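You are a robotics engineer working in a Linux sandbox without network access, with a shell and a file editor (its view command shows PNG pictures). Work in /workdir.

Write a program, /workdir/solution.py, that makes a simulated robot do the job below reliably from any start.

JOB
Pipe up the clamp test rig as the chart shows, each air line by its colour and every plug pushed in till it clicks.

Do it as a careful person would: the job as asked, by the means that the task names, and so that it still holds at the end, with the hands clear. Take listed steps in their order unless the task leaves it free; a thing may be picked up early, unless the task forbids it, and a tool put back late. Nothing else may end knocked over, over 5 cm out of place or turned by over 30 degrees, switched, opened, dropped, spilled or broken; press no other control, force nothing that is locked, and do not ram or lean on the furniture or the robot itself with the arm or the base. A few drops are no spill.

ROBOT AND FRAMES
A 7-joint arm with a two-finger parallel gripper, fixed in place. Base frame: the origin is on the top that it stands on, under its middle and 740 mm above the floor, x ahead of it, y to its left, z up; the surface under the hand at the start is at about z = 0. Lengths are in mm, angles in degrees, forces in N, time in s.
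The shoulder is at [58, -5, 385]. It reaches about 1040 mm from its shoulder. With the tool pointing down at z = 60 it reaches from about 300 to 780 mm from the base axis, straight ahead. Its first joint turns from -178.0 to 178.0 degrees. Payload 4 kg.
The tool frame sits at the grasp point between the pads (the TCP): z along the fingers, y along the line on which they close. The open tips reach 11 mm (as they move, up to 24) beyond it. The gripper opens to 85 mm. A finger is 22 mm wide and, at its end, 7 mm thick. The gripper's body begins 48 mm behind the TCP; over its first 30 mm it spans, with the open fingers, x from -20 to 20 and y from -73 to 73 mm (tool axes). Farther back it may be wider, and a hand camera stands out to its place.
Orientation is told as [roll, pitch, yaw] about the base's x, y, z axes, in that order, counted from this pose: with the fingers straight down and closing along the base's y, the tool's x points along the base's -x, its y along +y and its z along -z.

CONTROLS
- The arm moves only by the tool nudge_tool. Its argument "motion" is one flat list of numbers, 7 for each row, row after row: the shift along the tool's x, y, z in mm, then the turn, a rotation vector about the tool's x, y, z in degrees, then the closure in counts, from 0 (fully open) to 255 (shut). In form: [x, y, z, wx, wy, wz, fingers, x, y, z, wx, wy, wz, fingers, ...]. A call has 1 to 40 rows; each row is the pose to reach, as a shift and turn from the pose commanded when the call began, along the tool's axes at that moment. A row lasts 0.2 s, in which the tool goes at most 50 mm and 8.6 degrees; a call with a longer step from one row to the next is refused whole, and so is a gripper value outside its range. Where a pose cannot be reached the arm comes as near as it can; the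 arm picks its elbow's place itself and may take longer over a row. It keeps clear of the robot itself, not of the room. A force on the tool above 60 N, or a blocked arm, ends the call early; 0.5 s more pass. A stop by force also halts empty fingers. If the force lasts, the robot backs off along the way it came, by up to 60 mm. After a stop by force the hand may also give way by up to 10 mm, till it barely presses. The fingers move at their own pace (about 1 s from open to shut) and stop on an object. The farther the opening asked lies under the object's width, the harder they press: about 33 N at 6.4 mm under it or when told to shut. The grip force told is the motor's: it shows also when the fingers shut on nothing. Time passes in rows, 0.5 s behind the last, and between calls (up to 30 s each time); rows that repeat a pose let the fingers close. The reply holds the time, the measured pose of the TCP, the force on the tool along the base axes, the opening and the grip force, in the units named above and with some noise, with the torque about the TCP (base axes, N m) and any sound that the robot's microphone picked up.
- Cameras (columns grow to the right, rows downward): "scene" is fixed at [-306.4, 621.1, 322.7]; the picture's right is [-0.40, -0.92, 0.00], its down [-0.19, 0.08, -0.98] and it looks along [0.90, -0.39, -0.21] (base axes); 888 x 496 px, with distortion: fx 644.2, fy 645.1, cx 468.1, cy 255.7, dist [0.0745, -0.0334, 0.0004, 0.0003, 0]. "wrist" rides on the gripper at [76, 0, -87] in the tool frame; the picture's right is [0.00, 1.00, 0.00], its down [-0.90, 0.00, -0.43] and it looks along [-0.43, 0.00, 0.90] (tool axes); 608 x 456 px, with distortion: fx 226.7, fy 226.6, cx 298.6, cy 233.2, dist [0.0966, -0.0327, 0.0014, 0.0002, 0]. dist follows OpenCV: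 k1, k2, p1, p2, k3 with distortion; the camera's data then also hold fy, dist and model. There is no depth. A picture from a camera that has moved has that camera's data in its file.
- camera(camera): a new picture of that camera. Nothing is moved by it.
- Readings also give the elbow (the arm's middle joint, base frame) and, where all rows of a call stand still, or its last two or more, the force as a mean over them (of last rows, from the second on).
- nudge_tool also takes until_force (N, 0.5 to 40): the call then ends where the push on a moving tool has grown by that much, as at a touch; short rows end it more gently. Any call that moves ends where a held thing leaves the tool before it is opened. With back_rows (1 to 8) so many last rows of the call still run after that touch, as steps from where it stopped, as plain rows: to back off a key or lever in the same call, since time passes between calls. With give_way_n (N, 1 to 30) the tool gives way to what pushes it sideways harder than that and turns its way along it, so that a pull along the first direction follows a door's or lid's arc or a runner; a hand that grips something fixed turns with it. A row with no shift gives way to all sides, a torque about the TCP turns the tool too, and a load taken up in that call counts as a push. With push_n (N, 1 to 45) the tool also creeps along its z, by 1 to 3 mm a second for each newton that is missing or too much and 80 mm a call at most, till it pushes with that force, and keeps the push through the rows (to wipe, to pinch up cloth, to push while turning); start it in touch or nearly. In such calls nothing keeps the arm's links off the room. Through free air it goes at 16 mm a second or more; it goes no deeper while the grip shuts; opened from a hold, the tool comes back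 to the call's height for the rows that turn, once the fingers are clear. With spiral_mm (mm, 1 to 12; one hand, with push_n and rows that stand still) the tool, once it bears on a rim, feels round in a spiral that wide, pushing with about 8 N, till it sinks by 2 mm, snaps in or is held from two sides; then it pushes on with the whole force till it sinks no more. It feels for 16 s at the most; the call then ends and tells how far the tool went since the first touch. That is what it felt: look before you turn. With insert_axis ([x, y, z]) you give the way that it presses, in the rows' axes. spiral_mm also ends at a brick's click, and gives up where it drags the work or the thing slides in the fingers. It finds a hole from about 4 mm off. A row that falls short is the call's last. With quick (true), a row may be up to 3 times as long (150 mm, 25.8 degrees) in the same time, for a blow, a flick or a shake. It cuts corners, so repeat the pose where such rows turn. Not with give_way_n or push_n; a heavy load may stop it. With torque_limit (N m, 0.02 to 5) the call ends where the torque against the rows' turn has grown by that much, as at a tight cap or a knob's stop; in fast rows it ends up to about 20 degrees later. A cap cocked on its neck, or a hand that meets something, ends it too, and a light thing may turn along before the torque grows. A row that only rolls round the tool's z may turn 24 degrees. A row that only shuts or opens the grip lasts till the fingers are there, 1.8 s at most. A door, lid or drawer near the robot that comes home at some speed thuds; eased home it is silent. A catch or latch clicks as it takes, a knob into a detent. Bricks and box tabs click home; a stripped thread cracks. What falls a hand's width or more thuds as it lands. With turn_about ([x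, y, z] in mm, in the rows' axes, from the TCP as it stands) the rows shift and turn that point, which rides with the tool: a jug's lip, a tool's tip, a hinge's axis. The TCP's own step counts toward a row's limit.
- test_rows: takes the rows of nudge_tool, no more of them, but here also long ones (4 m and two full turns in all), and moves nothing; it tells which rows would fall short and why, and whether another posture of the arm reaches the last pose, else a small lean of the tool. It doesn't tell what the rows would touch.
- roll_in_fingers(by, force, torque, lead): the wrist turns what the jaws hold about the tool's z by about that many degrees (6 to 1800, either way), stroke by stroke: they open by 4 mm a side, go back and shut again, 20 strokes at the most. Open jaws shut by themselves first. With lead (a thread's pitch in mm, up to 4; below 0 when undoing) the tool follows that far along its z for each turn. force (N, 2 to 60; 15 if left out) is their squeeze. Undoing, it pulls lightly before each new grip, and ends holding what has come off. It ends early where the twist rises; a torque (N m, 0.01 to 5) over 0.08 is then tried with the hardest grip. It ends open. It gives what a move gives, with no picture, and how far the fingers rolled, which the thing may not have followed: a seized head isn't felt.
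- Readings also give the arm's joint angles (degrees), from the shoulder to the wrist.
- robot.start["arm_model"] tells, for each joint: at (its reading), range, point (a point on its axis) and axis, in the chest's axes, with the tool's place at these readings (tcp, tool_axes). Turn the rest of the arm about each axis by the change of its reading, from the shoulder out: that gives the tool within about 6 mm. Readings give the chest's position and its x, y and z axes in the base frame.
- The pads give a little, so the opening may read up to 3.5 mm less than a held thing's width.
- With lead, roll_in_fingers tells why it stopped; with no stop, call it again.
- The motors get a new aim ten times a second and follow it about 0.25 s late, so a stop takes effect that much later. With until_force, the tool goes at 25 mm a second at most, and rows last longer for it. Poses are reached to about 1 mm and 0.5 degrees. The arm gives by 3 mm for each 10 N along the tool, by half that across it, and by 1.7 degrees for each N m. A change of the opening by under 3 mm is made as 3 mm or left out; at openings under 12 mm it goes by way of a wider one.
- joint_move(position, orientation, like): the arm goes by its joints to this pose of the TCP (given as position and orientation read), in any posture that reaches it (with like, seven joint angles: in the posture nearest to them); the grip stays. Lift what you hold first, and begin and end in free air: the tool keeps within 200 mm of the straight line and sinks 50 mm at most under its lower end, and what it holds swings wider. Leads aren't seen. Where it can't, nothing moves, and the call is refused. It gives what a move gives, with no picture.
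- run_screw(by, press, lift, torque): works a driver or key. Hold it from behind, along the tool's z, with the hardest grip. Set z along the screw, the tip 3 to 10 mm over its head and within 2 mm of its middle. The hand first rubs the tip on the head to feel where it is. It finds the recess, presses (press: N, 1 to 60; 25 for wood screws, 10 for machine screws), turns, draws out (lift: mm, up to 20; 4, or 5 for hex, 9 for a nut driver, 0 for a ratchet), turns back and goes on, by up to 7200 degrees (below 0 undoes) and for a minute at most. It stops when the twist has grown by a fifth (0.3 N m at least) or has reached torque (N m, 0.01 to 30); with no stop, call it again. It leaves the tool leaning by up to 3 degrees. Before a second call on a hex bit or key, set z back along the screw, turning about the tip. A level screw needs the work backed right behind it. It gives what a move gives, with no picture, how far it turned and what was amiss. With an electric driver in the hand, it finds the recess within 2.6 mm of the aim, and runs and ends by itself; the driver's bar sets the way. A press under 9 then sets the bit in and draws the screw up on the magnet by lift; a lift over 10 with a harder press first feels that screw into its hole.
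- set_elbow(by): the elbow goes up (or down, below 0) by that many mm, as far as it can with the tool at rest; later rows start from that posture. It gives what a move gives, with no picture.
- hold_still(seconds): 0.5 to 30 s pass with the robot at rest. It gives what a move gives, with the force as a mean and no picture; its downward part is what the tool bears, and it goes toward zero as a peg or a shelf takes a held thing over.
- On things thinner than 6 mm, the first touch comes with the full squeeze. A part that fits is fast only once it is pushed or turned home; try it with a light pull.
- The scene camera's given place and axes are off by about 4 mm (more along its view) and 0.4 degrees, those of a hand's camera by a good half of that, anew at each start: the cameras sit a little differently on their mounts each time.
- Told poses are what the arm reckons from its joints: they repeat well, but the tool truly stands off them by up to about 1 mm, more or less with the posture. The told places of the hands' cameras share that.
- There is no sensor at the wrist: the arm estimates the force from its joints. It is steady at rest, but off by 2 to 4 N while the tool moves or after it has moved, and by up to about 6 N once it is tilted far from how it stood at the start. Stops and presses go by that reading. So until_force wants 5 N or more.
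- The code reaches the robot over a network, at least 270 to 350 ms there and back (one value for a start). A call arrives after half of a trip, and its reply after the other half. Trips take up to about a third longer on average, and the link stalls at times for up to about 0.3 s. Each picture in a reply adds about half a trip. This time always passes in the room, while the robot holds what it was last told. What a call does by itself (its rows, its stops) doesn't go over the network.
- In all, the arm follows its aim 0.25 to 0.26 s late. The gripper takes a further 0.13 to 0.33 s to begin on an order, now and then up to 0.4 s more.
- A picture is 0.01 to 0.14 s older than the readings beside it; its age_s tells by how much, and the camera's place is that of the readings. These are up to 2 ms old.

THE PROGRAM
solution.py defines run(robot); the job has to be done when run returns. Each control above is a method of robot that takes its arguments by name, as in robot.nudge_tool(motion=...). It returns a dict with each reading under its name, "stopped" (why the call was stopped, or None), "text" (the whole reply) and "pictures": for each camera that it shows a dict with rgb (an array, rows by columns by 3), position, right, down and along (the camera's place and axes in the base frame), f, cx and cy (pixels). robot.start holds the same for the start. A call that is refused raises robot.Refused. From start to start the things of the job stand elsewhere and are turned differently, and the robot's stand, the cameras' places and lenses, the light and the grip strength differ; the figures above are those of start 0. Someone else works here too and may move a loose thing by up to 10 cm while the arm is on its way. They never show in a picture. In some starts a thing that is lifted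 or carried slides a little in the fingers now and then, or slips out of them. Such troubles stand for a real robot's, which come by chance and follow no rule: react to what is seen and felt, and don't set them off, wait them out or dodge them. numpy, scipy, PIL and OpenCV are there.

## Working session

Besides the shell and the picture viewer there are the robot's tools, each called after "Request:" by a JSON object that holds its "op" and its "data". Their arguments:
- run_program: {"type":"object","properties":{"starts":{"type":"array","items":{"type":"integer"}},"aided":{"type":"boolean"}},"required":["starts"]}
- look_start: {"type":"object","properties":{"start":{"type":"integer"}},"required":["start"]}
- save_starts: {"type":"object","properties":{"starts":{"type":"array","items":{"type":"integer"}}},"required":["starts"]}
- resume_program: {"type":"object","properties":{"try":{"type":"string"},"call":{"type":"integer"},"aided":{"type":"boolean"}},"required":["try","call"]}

Start 0 reads:
time: 0.0
position: [538.4, 79.0, 358.9]
orientation: [-0.1, -0.1, 0.2]
ft_force: [0.0, 0.0, 0.0]
ft_torque: [0.0, 0.0, 0.0]
gripper_width: 85.3
gripper_force: 0.0
joint angles: [-21.6, 36.2, -54.9, 80.3, 29.7, 78.5, 146.4]
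elbow: [284.1, -97.1, 726.8]
chest position: [-0.1, 0.2, 384.9]
chest axes: [[1.0, 0.0, 0.0], [0.0, 1.0, 0.0], [0.0, 0.0, 1.0]]
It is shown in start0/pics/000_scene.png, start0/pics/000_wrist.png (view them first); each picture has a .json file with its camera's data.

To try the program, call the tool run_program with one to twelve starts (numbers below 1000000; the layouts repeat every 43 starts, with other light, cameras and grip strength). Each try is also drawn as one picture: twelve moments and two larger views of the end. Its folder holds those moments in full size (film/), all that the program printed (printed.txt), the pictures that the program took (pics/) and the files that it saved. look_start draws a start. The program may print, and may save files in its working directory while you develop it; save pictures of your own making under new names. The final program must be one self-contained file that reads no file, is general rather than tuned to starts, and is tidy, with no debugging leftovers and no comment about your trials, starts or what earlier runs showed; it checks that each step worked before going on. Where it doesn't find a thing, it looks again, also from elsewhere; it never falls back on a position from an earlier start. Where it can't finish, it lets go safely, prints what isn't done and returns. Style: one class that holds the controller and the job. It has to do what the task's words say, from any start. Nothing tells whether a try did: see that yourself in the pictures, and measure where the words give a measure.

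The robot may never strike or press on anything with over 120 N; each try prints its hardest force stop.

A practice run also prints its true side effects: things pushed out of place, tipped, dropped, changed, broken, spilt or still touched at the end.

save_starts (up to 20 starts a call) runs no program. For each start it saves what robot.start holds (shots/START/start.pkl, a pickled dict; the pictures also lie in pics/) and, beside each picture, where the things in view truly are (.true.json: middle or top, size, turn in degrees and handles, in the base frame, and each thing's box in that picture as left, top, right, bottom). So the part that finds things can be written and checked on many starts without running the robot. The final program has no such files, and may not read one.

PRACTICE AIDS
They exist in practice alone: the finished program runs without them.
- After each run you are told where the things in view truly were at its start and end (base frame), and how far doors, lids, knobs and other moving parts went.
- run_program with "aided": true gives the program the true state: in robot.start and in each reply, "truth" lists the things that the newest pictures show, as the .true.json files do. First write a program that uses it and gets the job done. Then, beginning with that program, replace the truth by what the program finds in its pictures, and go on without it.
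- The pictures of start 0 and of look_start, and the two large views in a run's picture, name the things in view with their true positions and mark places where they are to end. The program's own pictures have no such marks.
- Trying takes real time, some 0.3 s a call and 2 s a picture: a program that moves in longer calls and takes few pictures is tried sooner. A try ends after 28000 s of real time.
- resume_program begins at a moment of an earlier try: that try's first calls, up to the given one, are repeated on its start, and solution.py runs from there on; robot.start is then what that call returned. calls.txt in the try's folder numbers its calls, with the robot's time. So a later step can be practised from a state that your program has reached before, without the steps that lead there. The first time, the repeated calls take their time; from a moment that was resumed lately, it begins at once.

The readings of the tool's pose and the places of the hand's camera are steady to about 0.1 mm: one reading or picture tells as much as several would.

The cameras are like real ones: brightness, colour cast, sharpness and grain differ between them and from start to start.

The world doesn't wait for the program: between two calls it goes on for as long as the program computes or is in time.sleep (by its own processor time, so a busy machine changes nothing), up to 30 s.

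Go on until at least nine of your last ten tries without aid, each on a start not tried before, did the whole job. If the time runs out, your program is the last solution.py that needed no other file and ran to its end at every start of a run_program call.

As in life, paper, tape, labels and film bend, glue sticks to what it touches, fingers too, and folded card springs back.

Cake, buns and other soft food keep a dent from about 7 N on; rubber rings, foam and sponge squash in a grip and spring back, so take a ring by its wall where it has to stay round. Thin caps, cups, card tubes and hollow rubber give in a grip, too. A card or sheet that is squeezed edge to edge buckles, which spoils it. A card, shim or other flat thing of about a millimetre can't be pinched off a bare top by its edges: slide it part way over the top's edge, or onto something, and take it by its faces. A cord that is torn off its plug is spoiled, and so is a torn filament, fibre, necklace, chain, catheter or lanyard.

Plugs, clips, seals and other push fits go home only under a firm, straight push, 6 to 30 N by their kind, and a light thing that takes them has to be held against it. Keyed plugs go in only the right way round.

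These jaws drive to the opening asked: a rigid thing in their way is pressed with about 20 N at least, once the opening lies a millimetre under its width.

```bash
cd /workdir; ls -laR . | head -50; cat start0/pics/*.json; nproc; free -g; python3 -c "import numpy, scipy, cv2, PIL, sys; print(sys.version, numpy.__version__, scipy.__version__, cv2.__version__, PIL.__version__)"
```

```text
.:
total 16
drwxr-xr-x  4 agent agent 4096 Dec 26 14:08 .
drwxr-xr-x 22 root  root  4096 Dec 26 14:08 ..
drwxr-xr-x  2 agent agent 4096 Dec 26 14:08 pics
drwxr-xr-x  3 agent agent 4096 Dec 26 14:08 start0

./pics:
total 8
drwxr-xr-x 2 agent agent 4096 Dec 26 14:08 .
drwxr-xr-x 4 agent agent 4096 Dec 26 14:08 ..

./start0:
total 12
drwxr-xr-x 3 agent agent 4096 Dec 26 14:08 .
drwxr-xr-x 4 agent agent 4096 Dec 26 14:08 ..
drwxr-xr-x 2 agent agent 4096 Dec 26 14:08 pics

./start0/pics:
total 916
drwxr-xr-x 2 agent agent   4096 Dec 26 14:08 .
drwxr-xr-x 3 agent agent   4096 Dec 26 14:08 ..
-rw-r--r-- 1 agent agent    274 Jan  1  1970 000_scene.json
-rw-r--r-- 1 agent agent 520611 Jan  1  1970 000_scene.png
-rw-r--r-- 1 agent agent    267 Jan  1  1970 000_wrist.json
-rw-r--r-- 1 agent agent 396592 Jan  1  1970 000_wrist.png
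{"position": [-306.4, 621.1, 322.7], "right": [-0.402, -0.9156, 0.0], "down": [-0.1915, 0.0841, -0.9779], "along": [0.8954, -0.3931, -0.2092], "f": 644.2, "cx": 468.1, "cy": 255.7, "fy": 645.1, "dist": [0.0745, -0.0334, 0.0004, 0.0003, 0], "model": "radial", "age_s": 0.109}{"position": [462.7, 79.5, 444.5], "right": [-0.0037, 1.0, -0.0003], "down": [0.9014, 0.0034, 0.433], "along": [0.433, 0.0013, -0.9014], "f": 226.7, "cx": 298.6, "cy": 233.2, "fy": 226.6, "dist": [0.0966, -0.0327, 0.0014, 0.0002, 0], "model": "radial", "age_s": 0.13}2
               total        used        free      shared  buff/cache   available
Mem:               3           0           3           0           0           3
Swap:              0           0           0
3.13.15 (main, Aug  5 2026, 12:25:43) [GCC 15.3.0] 2.3.5 1.16.1 4.12.0 12.3.0
```

View /workdir/start0/pics/000_scene.png

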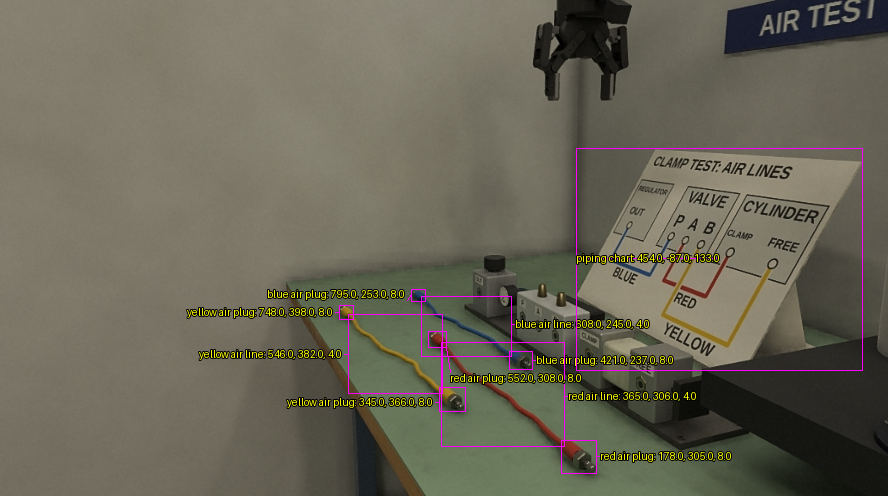

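View /workdir/start0/pics/000_wrist.png

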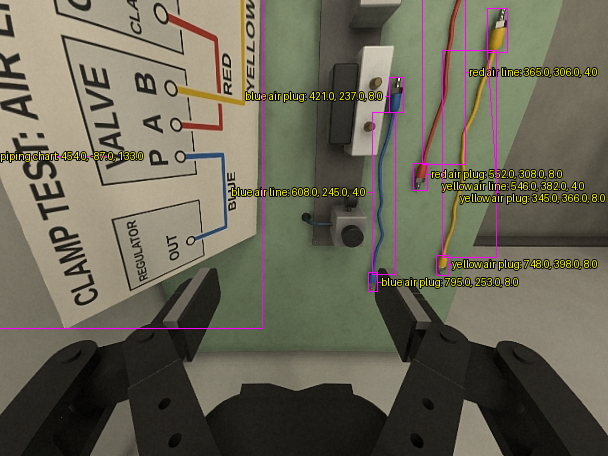

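Request:
{"op": "save_starts", "data": {"starts": [0,1,2,3,4,5,6,7,8,9,10,11,12,13,14,15,16,17,18,19]}}

```text
shots/0: start.pkl, pics/000_scene.true.json, pics/000_wrist.true.json
shots/1: start.pkl, pics/000_scene.true.json, pics/000_wrist.true.json
shots/2: start.pkl, pics/000_scene.true.json, pics/000_wrist.true.json
shots/3: start.pkl, pics/000_scene.true.json, pics/000_wrist.true.json
shots/4: start.pkl, pics/000_scene.true.json, pics/000_wrist.true.json
shots/5: start.pkl, pics/000_scene.true.json, pics/000_wrist.true.json
shots/6: start.pkl, pics/000_scene.true.json, pics/000_wrist.true.json
shots/7: start.pkl, pics/000_scene.true.json, pics/000_wrist.true.json
shots/8: start.pkl, pics/000_scene.true.json, pics/000_wrist.true.json
shots/9: start.pkl, pics/000_scene.true.json, pics/000_wrist.true.json
shots/10: start.pkl, pics/000_scene.true.json, pics/000_wrist.true.json
shots/11: start.pkl, pics/000_scene.true.json, pics/000_wrist.true.json
shots/12: start.pkl, pics/000_scene.true.json, pics/000_wrist.true.json
shots/13: start.pkl, pics/000_scene.true.json, pics/000_wrist.true.json
shots/14: start.pkl, pics/000_scene.true.json, pics/000_wrist.true.json
shots/15: start.pkl, pics/000_scene.true.json, pics/000_wrist.true.json
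shots/16: start.pkl, pics/000_scene.true.json, pics/000_wrist.true.json
shots/17: start.pkl, pics/000_scene.true.json, pics/000_wrist.true.json
shots/18: start.pkl, pics/000_scene.true.json, pics/000_wrist.true.json
shots/19: start.pkl, pics/000_scene.true.json, pics/000_wrist.true.json
```

Request:
{"op": "look_start", "data": {"start": 1}}

```text
time: 0.0
position: [317.0, 333.1, 372.4]
orientation: [0.0, 0.0, 0.0]
ft_force: [0.0, 0.0, 0.0]
ft_torque: [0.0, 0.0, 0.0]
gripper_width: 85.2
gripper_force: 0.2
joint angles: [49.0, 17.4, -4.3, 92.1, 1.4, 70.6, 126.4]
elbow: [145.9, 91.0, 787.0]
chest position: [0.0, 0.1, 384.8]
chest axes: [[1.0, 0.0, 0.0], [0.0, 1.0, 0.0], [0.0, 0.0, 1.0]]
pictures: runs/002_start1/pics/000_scene.png, runs/002_start1/pics/000_wrist.png
```

```bash
cd /workdir; ls -R shots/0 runs; cat shots/0/pics/000_scene.true.json; echo; cat shots/0/pics/000_wrist.true.json; echo; python3 -c "
import pickle
d=pickle.load(open('shots/0/start.pkl','rb'))
for k,v in d.items():
    if k=='pictures':
        for c,p in v.items():
            print(c,{a:(b if a!='rgb' else b.shape) for a,b in p.items()})
    else: print(k,v)
"
```

```text
runs:
002_start1

runs/002_start1:
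pics

runs/002_start1/pics:
000_scene.json
000_scene.png
000_wrist.json
000_wrist.png

shots/0:
pics
start.pkl

shots/0/pics:
000_scene.json
000_scene.png
000_scene.true.json
000_wrist.json
000_wrist.png
000_wrist.true.json
{"time_s": 0.0, "things": [{"name": "blue air line", "centre": [608.0, 245.0, 4.0], "corners": [[773.0, 252.0, 8.0], [443.0, 238.0, 8.0], [443.0, 238.0, 8.0], [773.0, 252.0, 8.0]], "top_z": 8.0, "box": [421, 296, 511, 356]}, {"name": "blue air plug", "centre": [795.0, 253.0, 8.0], "size": [18.0, 15.0, 48.0], "yaw": -88.0, "tilt": 90, "foot_top_z": [-4.0, 19.0], "box": [411, 289, 425, 301]}, {"name": "blue air plug", "centre": [421.0, 237.0, 8.0], "size": [18.0, 15.0, 48.0], "yaw": -88.0, "tilt": 90, "foot_top_z": [-4.0, 19.0], "box": [509, 351, 532, 369]}, {"name": "red air line", "centre": [365.0, 306.0, 4.0], "corners": [[530.0, 307.0, 8.0], [200.0, 305.0, 8.0], [200.0, 305.0, 8.0], [530.0, 307.0, 8.0]], "top_z": 8.0, "box": [441, 342, 564, 446]}, {"name": "red air plug", "centre": [552.0, 308.0, 8.0], "size": [18.0, 15.0, 48.0], "yaw": -90.0, "tilt": 90, "foot_top_z": [-4.0, 19.0], "box": [428, 331, 446, 347]}, {"name": "red air plug", "centre": [178.0, 305.0, 8.0], "size": [18.0, 15.0, 48.0], "yaw": -90.0, "tilt": 90, "foot_top_z": [-4.0, 19.0], "box": [561, 440, 596, 473]}, {"name": "yellow air line", "centre": [546.0, 382.0, 4.0], "corners": [[726.0, 396.0, 8.0], [367.0, 368.0, 8.0], [367.0, 368.0, 8.0], [726.0, 396.0, 8.0]], "top_z": 8.0, "box": [348, 314, 442, 393]}, {"name": "yellow air plug", "centre": [748.0, 398.0, 8.0], "size": [18.0, 15.0, 48.0], "yaw": -86.0, "tilt": 90, "foot_top_z": [-4.0, 19.0], "box": [339, 305, 353, 319]}, {"name": "yellow air plug", "centre": [345.0, 366.0, 8.0], "size": [18.0, 15.0, 48.0], "yaw": -86.0, "tilt": 90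, "foot_top_z": [-4.0, 19.0], "box": [439, 387, 465, 411]}, {"name": "piping chart", "centre": [454.0, -87.0, 133.0], "size": [420.0, 193.0, 265.0], "yaw": 174.0, "tilt": 0, "foot_top_z": [0.0, 265.0], "box": [576, 148, 862, 370]}]}
{"time_s": 0.0, "things": [{"name": "blue air line", "centre": [608.0, 245.0, 4.0], "corners": [[773.0, 252.0, 8.0], [443.0, 238.0, 8.0], [443.0, 238.0, 8.0], [773.0, 252.0, 8.0]], "top_z": 8.0, "box": [372, 112, 395, 274]}, {"name": "blue air plug", "centre": [795.0, 253.0, 8.0], "size": [18.0, 15.0, 48.0], "yaw": -88.0, "tilt": 90, "foot_top_z": [-4.0, 19.0], "box": [368, 272, 377, 291]}, {"name": "blue air plug", "centre": [421.0, 237.0, 8.0], "size": [18.0, 15.0, 48.0], "yaw": -88.0, "tilt": 90, "foot_top_z": [-4.0, 19.0], "box": [389, 77, 403, 112]}, {"name": "red air line", "centre": [365.0, 306.0, 4.0], "corners": [[530.0, 307.0, 8.0], [200.0, 305.0, 8.0], [200.0, 305.0, 8.0], [530.0, 307.0, 8.0]], "top_z": 8.0, "box": [422, -22, 465, 164]}, {"name": "red air plug", "centre": [552.0, 308.0, 8.0], "size": [18.0, 15.0, 48.0], "yaw": -90.0, "tilt": 90, "foot_top_z": [-4.0, 19.0], "box": [413, 163, 427, 190]}, {"name": "red air plug", "centre": [178.0, 305.0, 8.0], "size": [18.0, 15.0, 48.0], "yaw": -90.0, "tilt": 90, "foot_top_z": [-4.0, 19.0]}, {"name": "yellow air line", "centre": [546.0, 382.0, 4.0], "corners": [[726.0, 396.0, 8.0], [367.0, 368.0, 8.0], [367.0, 368.0, 8.0], [726.0, 396.0, 8.0]], "top_z": 8.0, "box": [442, 50, 496, 257]}, {"name": "yellow air plug", "centre": [748.0, 398.0, 8.0], "size": [18.0, 15.0, 48.0], "yaw": -86.0, "tilt": 90, "foot_top_z": [-4.0, 19.0], "box": [436, 255, 448, 275]}, {"name": "yellow air plug", "centre": [345.0, 366.0, 8.0], "size": [18.0, 15.0, 48.0], "yaw": -86.0, "tilt": 90, "foot_top_z": [-4.0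, 19.0], "box": [487, 8, 507, 52]}, {"name": "piping chart", "centre": [454.0, -87.0, 133.0], "size": [420.0, 193.0, 265.0], "yaw": 174.0, "tilt": 0, "foot_top_z": [0.0, 265.0], "box": [-40, -21, 262, 328]}]}
stopped None
text time: 0.0
position: [538.4, 79.0, 358.9]
orientation: [-0.1, -0.1, 0.2]
ft_force: [0.0, 0.0, 0.0]
ft_torque: [0.0, 0.0, 0.0]
gripper_width: 85.3
gripper_force: 0.0
joint angles: [-21.6, 36.2, -54.9, 80.3, 29.7, 78.5, 146.4]
elbow: [284.1, -97.1, 726.8]
chest position: [-0.1, 0.2, 384.9]
chest axes: [[1.0, 0.0, 0.0], [0.0, 1.0, 0.0], [0.0, 0.0, 1.0]]
time 0.0
position [538.4, 79.0, 358.9]
orientation [-0.1, -0.1, 0.2]
ft_force [0.0, 0.0, 0.0]
ft_torque [0.0, 0.0, 0.0]
gripper_width 85.3
gripper_force 0.0
joint angles [-21.6, 36.2, -54.9, 80.3, 29.7, 78.5, 146.4]
elbow [284.1, -97.1, 726.8]
chest position [-0.1, 0.2, 384.9]
chest axes [[1.0, 0.0, 0.0], [0.0, 1.0, 0.0], [0.0, 0.0, 1.0]]
scene {'position': array([-306.4,  621.1,  322.7]), 'right': array([-0.402 , -0.9156,  0.    ]), 'down': array([-0.1915,  0.0841, -0.9779]), 'along': array([ 0.8954, -0.3931, -0.2092]), 'f': 644.2, 'cx': 468.1, 'cy': 255.7, 'fy': 645.1, 'dist': array([ 0.0745, -0.0334,  0.0004,  0.0003,  0.    ]), 'model': 'radial', 'age_s': 0.109, 'rgb': (496, 888, 3)}
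wrist {'position': array([462.7,  79.5, 444.5]), 'right': array([-3.7e-03,  1.0e+00, -3.0e-04]), 'down': array([0.9014, 0.0034, 0.433 ]), 'along': array([ 0.433 ,  0.0013, -0.9014]), 'f': 226.7, 'cx': 298.6, 'cy': 233.2, 'fy': 226.6, 'dist': array([ 0.0966, -0.0327,  0.0014,  0.0002,  0.    ]), 'model': 'radial', 'age_s': 0.13, 'rgb': (456, 608, 3)}
arm_model {'at': [-21.58, 36.2, -54.93, 80.26, 29.67, 78.52, 146.35], 'range': [[-175.0, 175.0], [-126.0, 126.0], [-175.0, 175.0], [2.0, 145.0], [-175.0, 175.0], [-117.0, 117.0], [-175.0, 175.0]], 'point': [[60.0, 0.0, -128.3], [58.0, -5.0, 0.0], [171.2, -56.6, 169.8], [284.2, -97.4, 342.7], [451.4, 21.2, 304.5], [537.6, 79.1, 283.5], [537.9, 79.1, 116.1]], 'axis': [[0.0, 0.0, 1.0], [0.3679, 0.9299, 0.0], [-0.5492, 0.2173, -0.807], [-0.4028, 0.7772, 0.4834], [-0.8146, -0.5452, 0.1979], [-0.5566, 0.8308, -0.0021], [-0.0021, 0.0011, 1.0]], 'slides': [False, False, False, False, False, False, False], 'tcp': [538.2, 78.9, -26.0], 'tool_axes': [[-1.0, -0.003, -0.0021], [-0.003, 1.0, -0.0011], [0.0021, -0.0011, -1.0]]}
```

View /workdir/runs/002_start1/pics/000_scene.png

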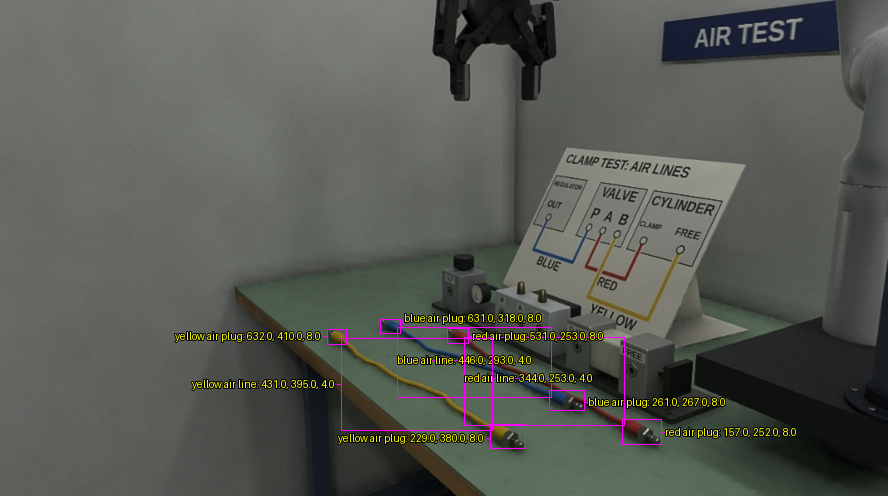

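View /workdir/runs/002_start1/pics/000_wrist.png

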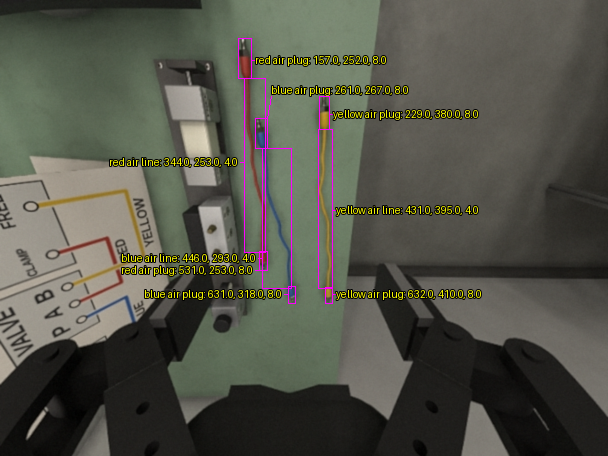

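Request:
{"op": "save_starts", "data": {"starts": [20,21,22,23,24,25,26,27,28,29]}}

```text
shots/20: start.pkl, pics/000_scene.true.json, pics/000_wrist.true.json
shots/21: start.pkl, pics/000_scene.true.json, pics/000_wrist.true.json
shots/22: start.pkl, pics/000_scene.true.json, pics/000_wrist.true.json
shots/23: start.pkl, pics/000_scene.true.json, pics/000_wrist.true.json
shots/24: start.pkl, pics/000_scene.true.json, pics/000_wrist.true.json
shots/25: start.pkl, pics/000_scene.true.json, pics/000_wrist.true.json
shots/26: start.pkl, pics/000_scene.true.json, pics/000_wrist.true.json
shots/27: start.pkl, pics/000_scene.true.json, pics/000_wrist.true.json
shots/28: start.pkl, pics/000_scene.true.json, pics/000_wrist.true.json
shots/29: start.pkl, pics/000_scene.true.json, pics/000_wrist.true.json
```

```bash
cd /workdir; mkdir -p view; cat > sheet.py <<'EOF'
import pickle, numpy as np, cv2, sys
from PIL import Image
def load(s): return pickle.load(open(f'shots/{s}/start.pkl','rb'))
for name,rng in (('a',range(0,12)),('b',range(12,24)),('c',range(24,30))):
    ims=[]
    for s in rng:
        im=load(s)['pictures']['scene']['rgb'].copy()
        im=cv2.resize(im,(666,372),interpolation=cv2.INTER_AREA)
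        cv2.putText(im,str(s),(10,30),0,1,(255,255,0),2)
        ims.append(im)
    rows=[np.hstack(ims[i:i+3]) for i in range(0,len(ims),3)]
    Image.fromarray(np.vstack(rows)).save(f'view/scene_{name}.png')
    ims=[]
    for s in rng:
        im=load(s)['pictures']['wrist']['rgb'].copy()
        cv2.putText(im,str(s),(10,30),0,1,(255,255,0),2)
        ims.append(im)
    rows=[np.hstack(ims[i:i+3]) for i in range(0,len(ims),3)]
    Image.fromarray(np.vstack(rows)).save(f'view/wrist_{name}.png')
EOF
python3 sheet.py
python3 - <<'EOF'
import json,pickle
for s in range(30):
    d=pickle.load(open(f'/workdir/shots/{s}/start.pkl','rb'))
    t=json.load(open(f'/workdir/shots/{s}/pics/000_scene.true.json'))['things']
    print(s,d['position'],d['pictures']['scene']['position'],d['joint angles'])
    print('    ',[(x['name'][0],x['centre'][:2],x.get('yaw')) for x in t if 'line' not in x['name']])
EOF
```

```text
0 [538.4, 79.0, 358.9] [-306.4  621.1  322.7] [-21.6, 36.2, -54.9, 80.3, 29.7, 78.5, 146.4]
     [('b', [795.0, 253.0], -88.0), ('b', [421.0, 237.0], -88.0), ('r', [552.0, 308.0], -90.0), ('r', [178.0, 305.0], -90.0), ('y', [748.0, 398.0], -86.0), ('y', [345.0, 366.0], -86.0), ('p', [454.0, -87.0], 174.0)]
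1 [317.0, 333.1, 372.4] [-313.4  785.9  368.7] [49.0, 17.4, -4.3, 92.1, 1.4, 70.6, 126.4]
     [('b', [631.0, 318.0], -82.0), ('b', [261.0, 267.0], -82.0), ('r', [531.0, 253.0], -90.0), ('r', [157.0, 252.0], -90.0), ('y', [632.0, 410.0], -86.0), ('y', [229.0, 380.0], -86.0)]
2 [453.0, 79.1, 382.4] [ 696.6 -754.7  413.3] [-32.1, 26.0, -63.8, 93.1, 23.9, 76.0, 144.7]
     [('b', [307.0, -161.0], 139.0), ('b', [544.0, 129.0], 144.0), ('r', [485.0, 14.0], 148.0), ('r', [680.0, 333.0], 149.0), ('y', [405.0, -190.0], 138.0), ('y', [673.0, 113.0], 138.0), ('p', [297.0, 382.0], 59.0)]
3 [448.8, 100.6, 388.6] [249.7 541.6 977.1] [-23.2, 21.4, -52.4, 92.3, 17.4, 74.8, 148.1]
     [('b', [699.0, 330.0], -74.0), ('b', [331.0, 258.0], -81.0), ('r', [502.0, 373.0], -79.0), ('r', [134.0, 315.0], -87.0), ('y', [590.0, 380.0], -73.0), ('y', [191.0, 381.0], -100.0), ('p', [385.0, -66.0], 164.0)]
4 [538.3, -75.9, 374.9] [1206.5   99.6  713.5] [20.6, 30.4, 49.5, 80.7, -23.1, 79.3, -150.7]
     [('b', [344.0, -105.0], 138.0), ('b', [588.0, 179.0], 139.0), ('r', [380.0, -41.0], 124.0), ('r', [664.0, 203.0], 132.0), ('y', [361.0, -199.0], 138.0), ('y', [634.0, 99.0], 138.0)]
5 [469.6, -294.8, 332.4] [148.3 619.5 467.8] [-23.4, 30.4, 20.5, 80.7, -10.8, 70.9, -135.1]
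     [('b', [672.0, -415.0], -153.0), ('b', [484.0, -93.0], -150.0), ('r', [584.0, -140.0], -147.0), ('r', [382.0, 175.0], -147.0), ('y', [798.0, -207.0], -124.0), ('y', [443.0, -17.0], -112.0), ('p', [278.0, -316.0], 129.0)]
6 [514.2, -175.1, 283.4] [554.9 767.7 450.8] [2.3, 33.6, 37.6, 90.0, -22.1, 64.0, -139.4]
     [('b', [673.0, -208.0], -126.0), ('b', [369.0, 10.0], -126.0), ('r', [562.0, -72.0], -123.0), ('r', [248.0, 130.0], -123.0), ('y', [790.0, -241.0], -135.0), ('y', [503.0, 43.0], -135.0), ('p', [269.0, -409.0], 131.0)]
7 [543.1, 13.2, 287.7] [230.3 699.8 396.3] [-33.5, 45.8, -64.5, 88.0, 42.5, 73.5, 143.4]
     [('b', [631.0, -254.0], -132.0), ('b', [351.0, -6.0], -132.0), ('r', [576.0, -134.0], -128.0), ('r', [273.0, 86.0], -126.0), ('y', [709.0, -330.0], -140.0), ('y', [464.0, -9.0], -155.0)]
8 [520.6, -156.2, 372.4] [649.  611.4 660.9] [10.0, 30.4, 48.0, 80.6, -22.6, 78.8, -141.5]
     [('b', [733.0, -347.0], -132.0), ('b', [454.0, -99.0], -133.0), ('r', [576.0, -237.0], -151.0), ('r', [341.0, 53.0], -139.0), ('y', [776.0, -324.0], -133.0), ('y', [480.0, -49.0], -133.0), ('p', [298.0, -375.0], 125.0)]
9 [81.9, 420.3, 340.6] [ 807.9 1152.8  347.7] [82.6, 19.1, -5.8, 96.1, 2.1, 65.0, 91.0]
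     [('b', [746.0, 391.0], -87.0), ('b', [372.0, 373.0], -88.0), ('r', [539.0, 347.0], -116.0), ('r', [186.0, 468.0], -110.0), ('y', [761.0, 474.0], -96.0), ('y', [359.0, 513.0], -96.0), ('r', [-200.0, 425.0], 180.0), ('v', [-200.0, 345.0], 180.0), ('f', [-200.0, 265.0], 180.0)]
10 [487.5, -304.2, 311.8] [332.2 422.1 885.2] [-23.3, 34.1, 21.1, 78.6, -12.5, 69.6, -134.6]
     [('b', [645.0, -233.0], -131.0), ('b', [337.0, -24.0], -120.0), ('r', [594.0, -152.0], -133.0), ('r', [317.0, 100.0], -131.0), ('y', [714.0, -180.0], -133.0), ('y', [419.0, 96.0], -133.0), ('p', [318.0, -353.0], 141.0)]
11 [193.0, 417.2, 364.4] [-336.3  677.1  406.1] [68.5, 20.0, -5.1, 90.0, 1.9, 70.1, 106.0]
     [('b', [719.0, 239.0], -90.0), ('b', [346.0, 238.0], -94.0), ('r', [471.0, 262.0], -91.0), ('r', [100.0, 303.0], -100.0), ('y', [695.0, 398.0], -83.0), ('y', [294.0, 350.0], -83.0)]
12 [449.6, 97.0, 389.0] [ 506.6 -576.9  751.8] [-34.3, 33.7, -78.8, 92.1, 33.4, 82.0, 132.5]
     [('b', [270.0, -106.0], 131.0), ('b', [553.0, 139.0], 131.0), ('r', [438.0, 22.0], 119.0), ('r', [738.0, 242.0], 135.0), ('y', [334.0, -119.0], 122.0), ('y', [677.0, 94.0], 122.0), ('p', [312.0, 331.0], 45.0)]
13 [402.5, 221.2, 311.6] [412.8 757.4 482. ] [13.3, 21.5, -26.1, 101.0, 10.7, 60.0, 136.8]
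     [('b', [722.0, -290.0], -136.0), ('b', [431.0, -57.0], -124.0), ('r', [579.0, -197.0], -161.0), ('r', [363.0, 104.0], -133.0), ('y', [662.0, -137.0], -142.0), ('y', [412.0, 180.0], -142.0)]
14 [360.5, -272.7, 285.6] [171.5 851.8 357.6] [-38.2, 20.8, 5.6, 104.9, -2.4, 54.4, -135.2]
     [('b', [586.0, -143.0], -125.0), ('b', [296.0, 92.0], -131.0), ('r', [459.0, -19.0], -123.0), ('r', [144.0, 184.0], -123.0), ('y', [690.0, -239.0], -144.0), ('y', [453.0, 88.0], -144.0), ('p', [263.0, -371.0], 126.0)]
15 [442.8, -306.0, 316.4] [261.5 753.1 380.1] [-30.6, 28.9, 13.0, 85.5, -6.9, 66.4, -135.3]
     [('b', [678.0, -247.0], -126.0), ('b', [377.0, -25.0], -126.0), ('r', [555.0, -123.0], -124.0), ('r', [247.0, 88.0], -124.0), ('y', [716.0, -203.0], -136.0), ('y', [436.0, 87.0], -136.0), ('p', [265.0, -375.0], 129.0)]
16 [502.5, -67.9, 302.6] [555.7 443.4 865. ] [27.4, 32.2, 56.2, 96.5, -28.8, 66.9, -143.6]
     [('b', [699.0, -158.0], -120.0), ('b', [370.0, 20.0], -117.0), ('r', [623.0, -79.0], -120.0), ('r', [295.0, 102.0], -115.0), ('y', [767.0, -107.0], -130.0), ('y', [456.0, 151.0], -130.0), ('p', [248.0, -253.0], 124.0)]
17 [55.3, 455.8, 307.3] [ 708.6 1200.7  476.4] [84.7, 25.7, -8.3, 92.7, 4.1, 62.0, 86.0]
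     [('b', [296.0, 219.0], -175.0), ('b', [276.0, 592.0], -177.0), ('r', [254.0, 443.0], -10.0), ('r', [266.0, 812.0], -175.0), ('y', [338.0, 276.0], -171.0), ('y', [255.0, 671.0], -167.0), ('p', [-103.0, 457.0], 95.0)]
18 [510.3, 189.3, 285.5] [-105.5  637.2  756.7] [0.3, 35.6, -36.7, 87.6, 22.6, 64.2, 138.2]
     [('b', [625.0, 245.0], -92.0), ('b', [251.0, 260.0], -92.0), ('r', [609.0, 430.0], -59.0), ('r', [258.0, 316.0], -84.0), ('y', [718.0, 310.0], -105.0), ('y', [322.0, 386.0], -98.0), ('p', [422.0, -100.0], -175.0)]
19 [578.5, -57.4, 284.5] [241.4 732.2 351.4] [20.2, 40.4, 47.5, 82.6, -30.5, 70.4, -149.2]
     [('b', [669.0, -199.0], -125.0), ('b', [364.0, 18.0], -125.0), ('r', [593.0, -94.0], -138.0), ('r', [343.0, 183.0], -138.0), ('y', [729.0, -160.0], -133.0), ('y', [432.0, 114.0], -133.0)]
20 [430.5, 162.1, 297.0] [-4.000e-01  7.597e+02  7.305e+02] [-5.1, 25.0, -39.7, 102.9, 18.4, 58.7, 138.3]
     [('b', [741.0, 252.0], -88.0), ('b', [367.0, 236.0], -88.0), ('r', [541.0, 306.0], -83.0), ('r', [169.0, 263.0], -83.0), ('y', [610.0, 345.0], -99.0), ('y', [211.0, 411.0], -99.0), ('p', [431.0, -78.0], 168.0)]
21 [395.0, -180.5, 291.6] [1004.1  177.5  878.4] [-5.5, 18.6, 29.8, 109.4, -11.1, 55.0, -139.6]
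     [('b', [294.0, -37.0], 135.0), ('b', [557.0, 229.0], 135.0), ('r', [407.0, -71.0], 143.0), ('r', [632.0, 227.0], 143.0), ('y', [345.0, -240.0], 142.0), ('y', [592.0, 80.0], 142.0)]
22 [333.1, 371.9, 356.7] [-291.8  707.6  353. ] [49.2, 23.4, -6.3, 86.4, 2.7, 70.4, 124.1]
     [('b', [630.0, 234.0], -91.0), ('b', [256.0, 240.0], -91.0), ('r', [525.0, 333.0], -77.0), ('r', [162.0, 247.0], -77.0), ('y', [679.0, 343.0], -101.0), ('y', [282.0, 419.0], -101.0)]
23 [313.0, 436.8, 294.3] [-313.1  689.3  376.9] [54.9, 32.3, -7.9, 83.9, 4.7, 64.1, 116.4]
     [('b', [654.0, 270.0], -85.0), ('b', [282.0, 241.0], -85.0), ('r', [525.0, 317.0], -95.0), ('r', [153.0, 352.0], -95.0), ('y', [653.0, 375.0], -87.0), ('y', [250.0, 353.0], -87.0)]
24 [450.5, 94.7, 358.4] [-209.4 1012.3  350.6] [-19.8, 21.4, -45.6, 96.4, 16.2, 69.0, 150.3]
     [('b', [706.0, 410.0], -86.0), ('b', [333.0, 381.0], -85.0), ('r', [465.0, 401.0], -112.0), ('r', [96.0, 456.0], -92.0), ('y', [537.0, 484.0], -72.0), ('y', [154.0, 360.0], -74.0), ('p', [467.0, 19.0], 169.0)]
25 [511.7, 182.0, 328.9] [ 695.5 -776.2  439.7] [-2.9, 33.9, -41.5, 83.3, 23.0, 71.5, 139.0]
     [('b', [285.0, -54.0], 129.0), ('b', [575.0, 183.0], 129.0), ('r', [425.0, -22.0], 126.0), ('r', [727.0, 200.0], 126.0), ('y', [329.0, -116.0], 124.0), ('y', [664.0, 110.0], 124.0), ('p', [296.0, 399.0], 62.0)]
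26 [450.6, 118.2, 352.0] [1353.   191.8  425.6] [-17.9, 23.7, -48.9, 95.9, 19.0, 69.0, 144.4]
     [('b', [770.0, -330.0], -138.0), ('b', [520.0, -52.0], -138.0), ('r', [595.0, -70.0], -124.0), ('r', [283.0, 138.0], -124.0), ('y', [713.0, -115.0], -137.0), ('y', [437.0, 180.0], -137.0)]
27 [473.4, -207.5, 354.8] [960.6   2.7 683.5] [-4.4, 25.2, 33.7, 87.3, -14.4, 71.9, -139.9]
     [('b', [330.0, -792.0], 177.0), ('b', [349.0, -419.0], 177.0), ('r', [474.0, -584.0], -159.0), ('r', [402.0, -219.0], -177.0), ('y', [404.0, -729.0], -178.0), ('y', [345.0, -331.0], -162.0)]
28 [486.6, 196.4, 352.7] [508.5 784.5 467.6] [0.2, 29.5, -38.8, 84.4, 18.9, 72.7, 139.0]
     [('b', [664.0, -278.0], -137.0), ('b', [408.0, -5.0], -137.0), ('r', [489.0, -146.0], -137.0), ('r', [234.0, 127.0], -137.0), ('y', [624.0, -70.0], -123.0), ('y', [287.0, 153.0], -123.0)]
29 [528.4, 127.2, 343.8] [-129.5  862.8  694.3] [-14.2, 35.8, -50.9, 81.9, 27.9, 75.5, 141.7]
     [('b', [647.0, 389.0], -88.0), ('b', [273.0, 379.0], -88.0), ('r', [522.0, 519.0], -55.0), ('r', [181.0, 377.0], -78.0), ('y', [641.0, 443.0], -88.0), ('y', [237.0, 454.0], -91.0), ('p', [542.0, 74.0], 175.0)]
```

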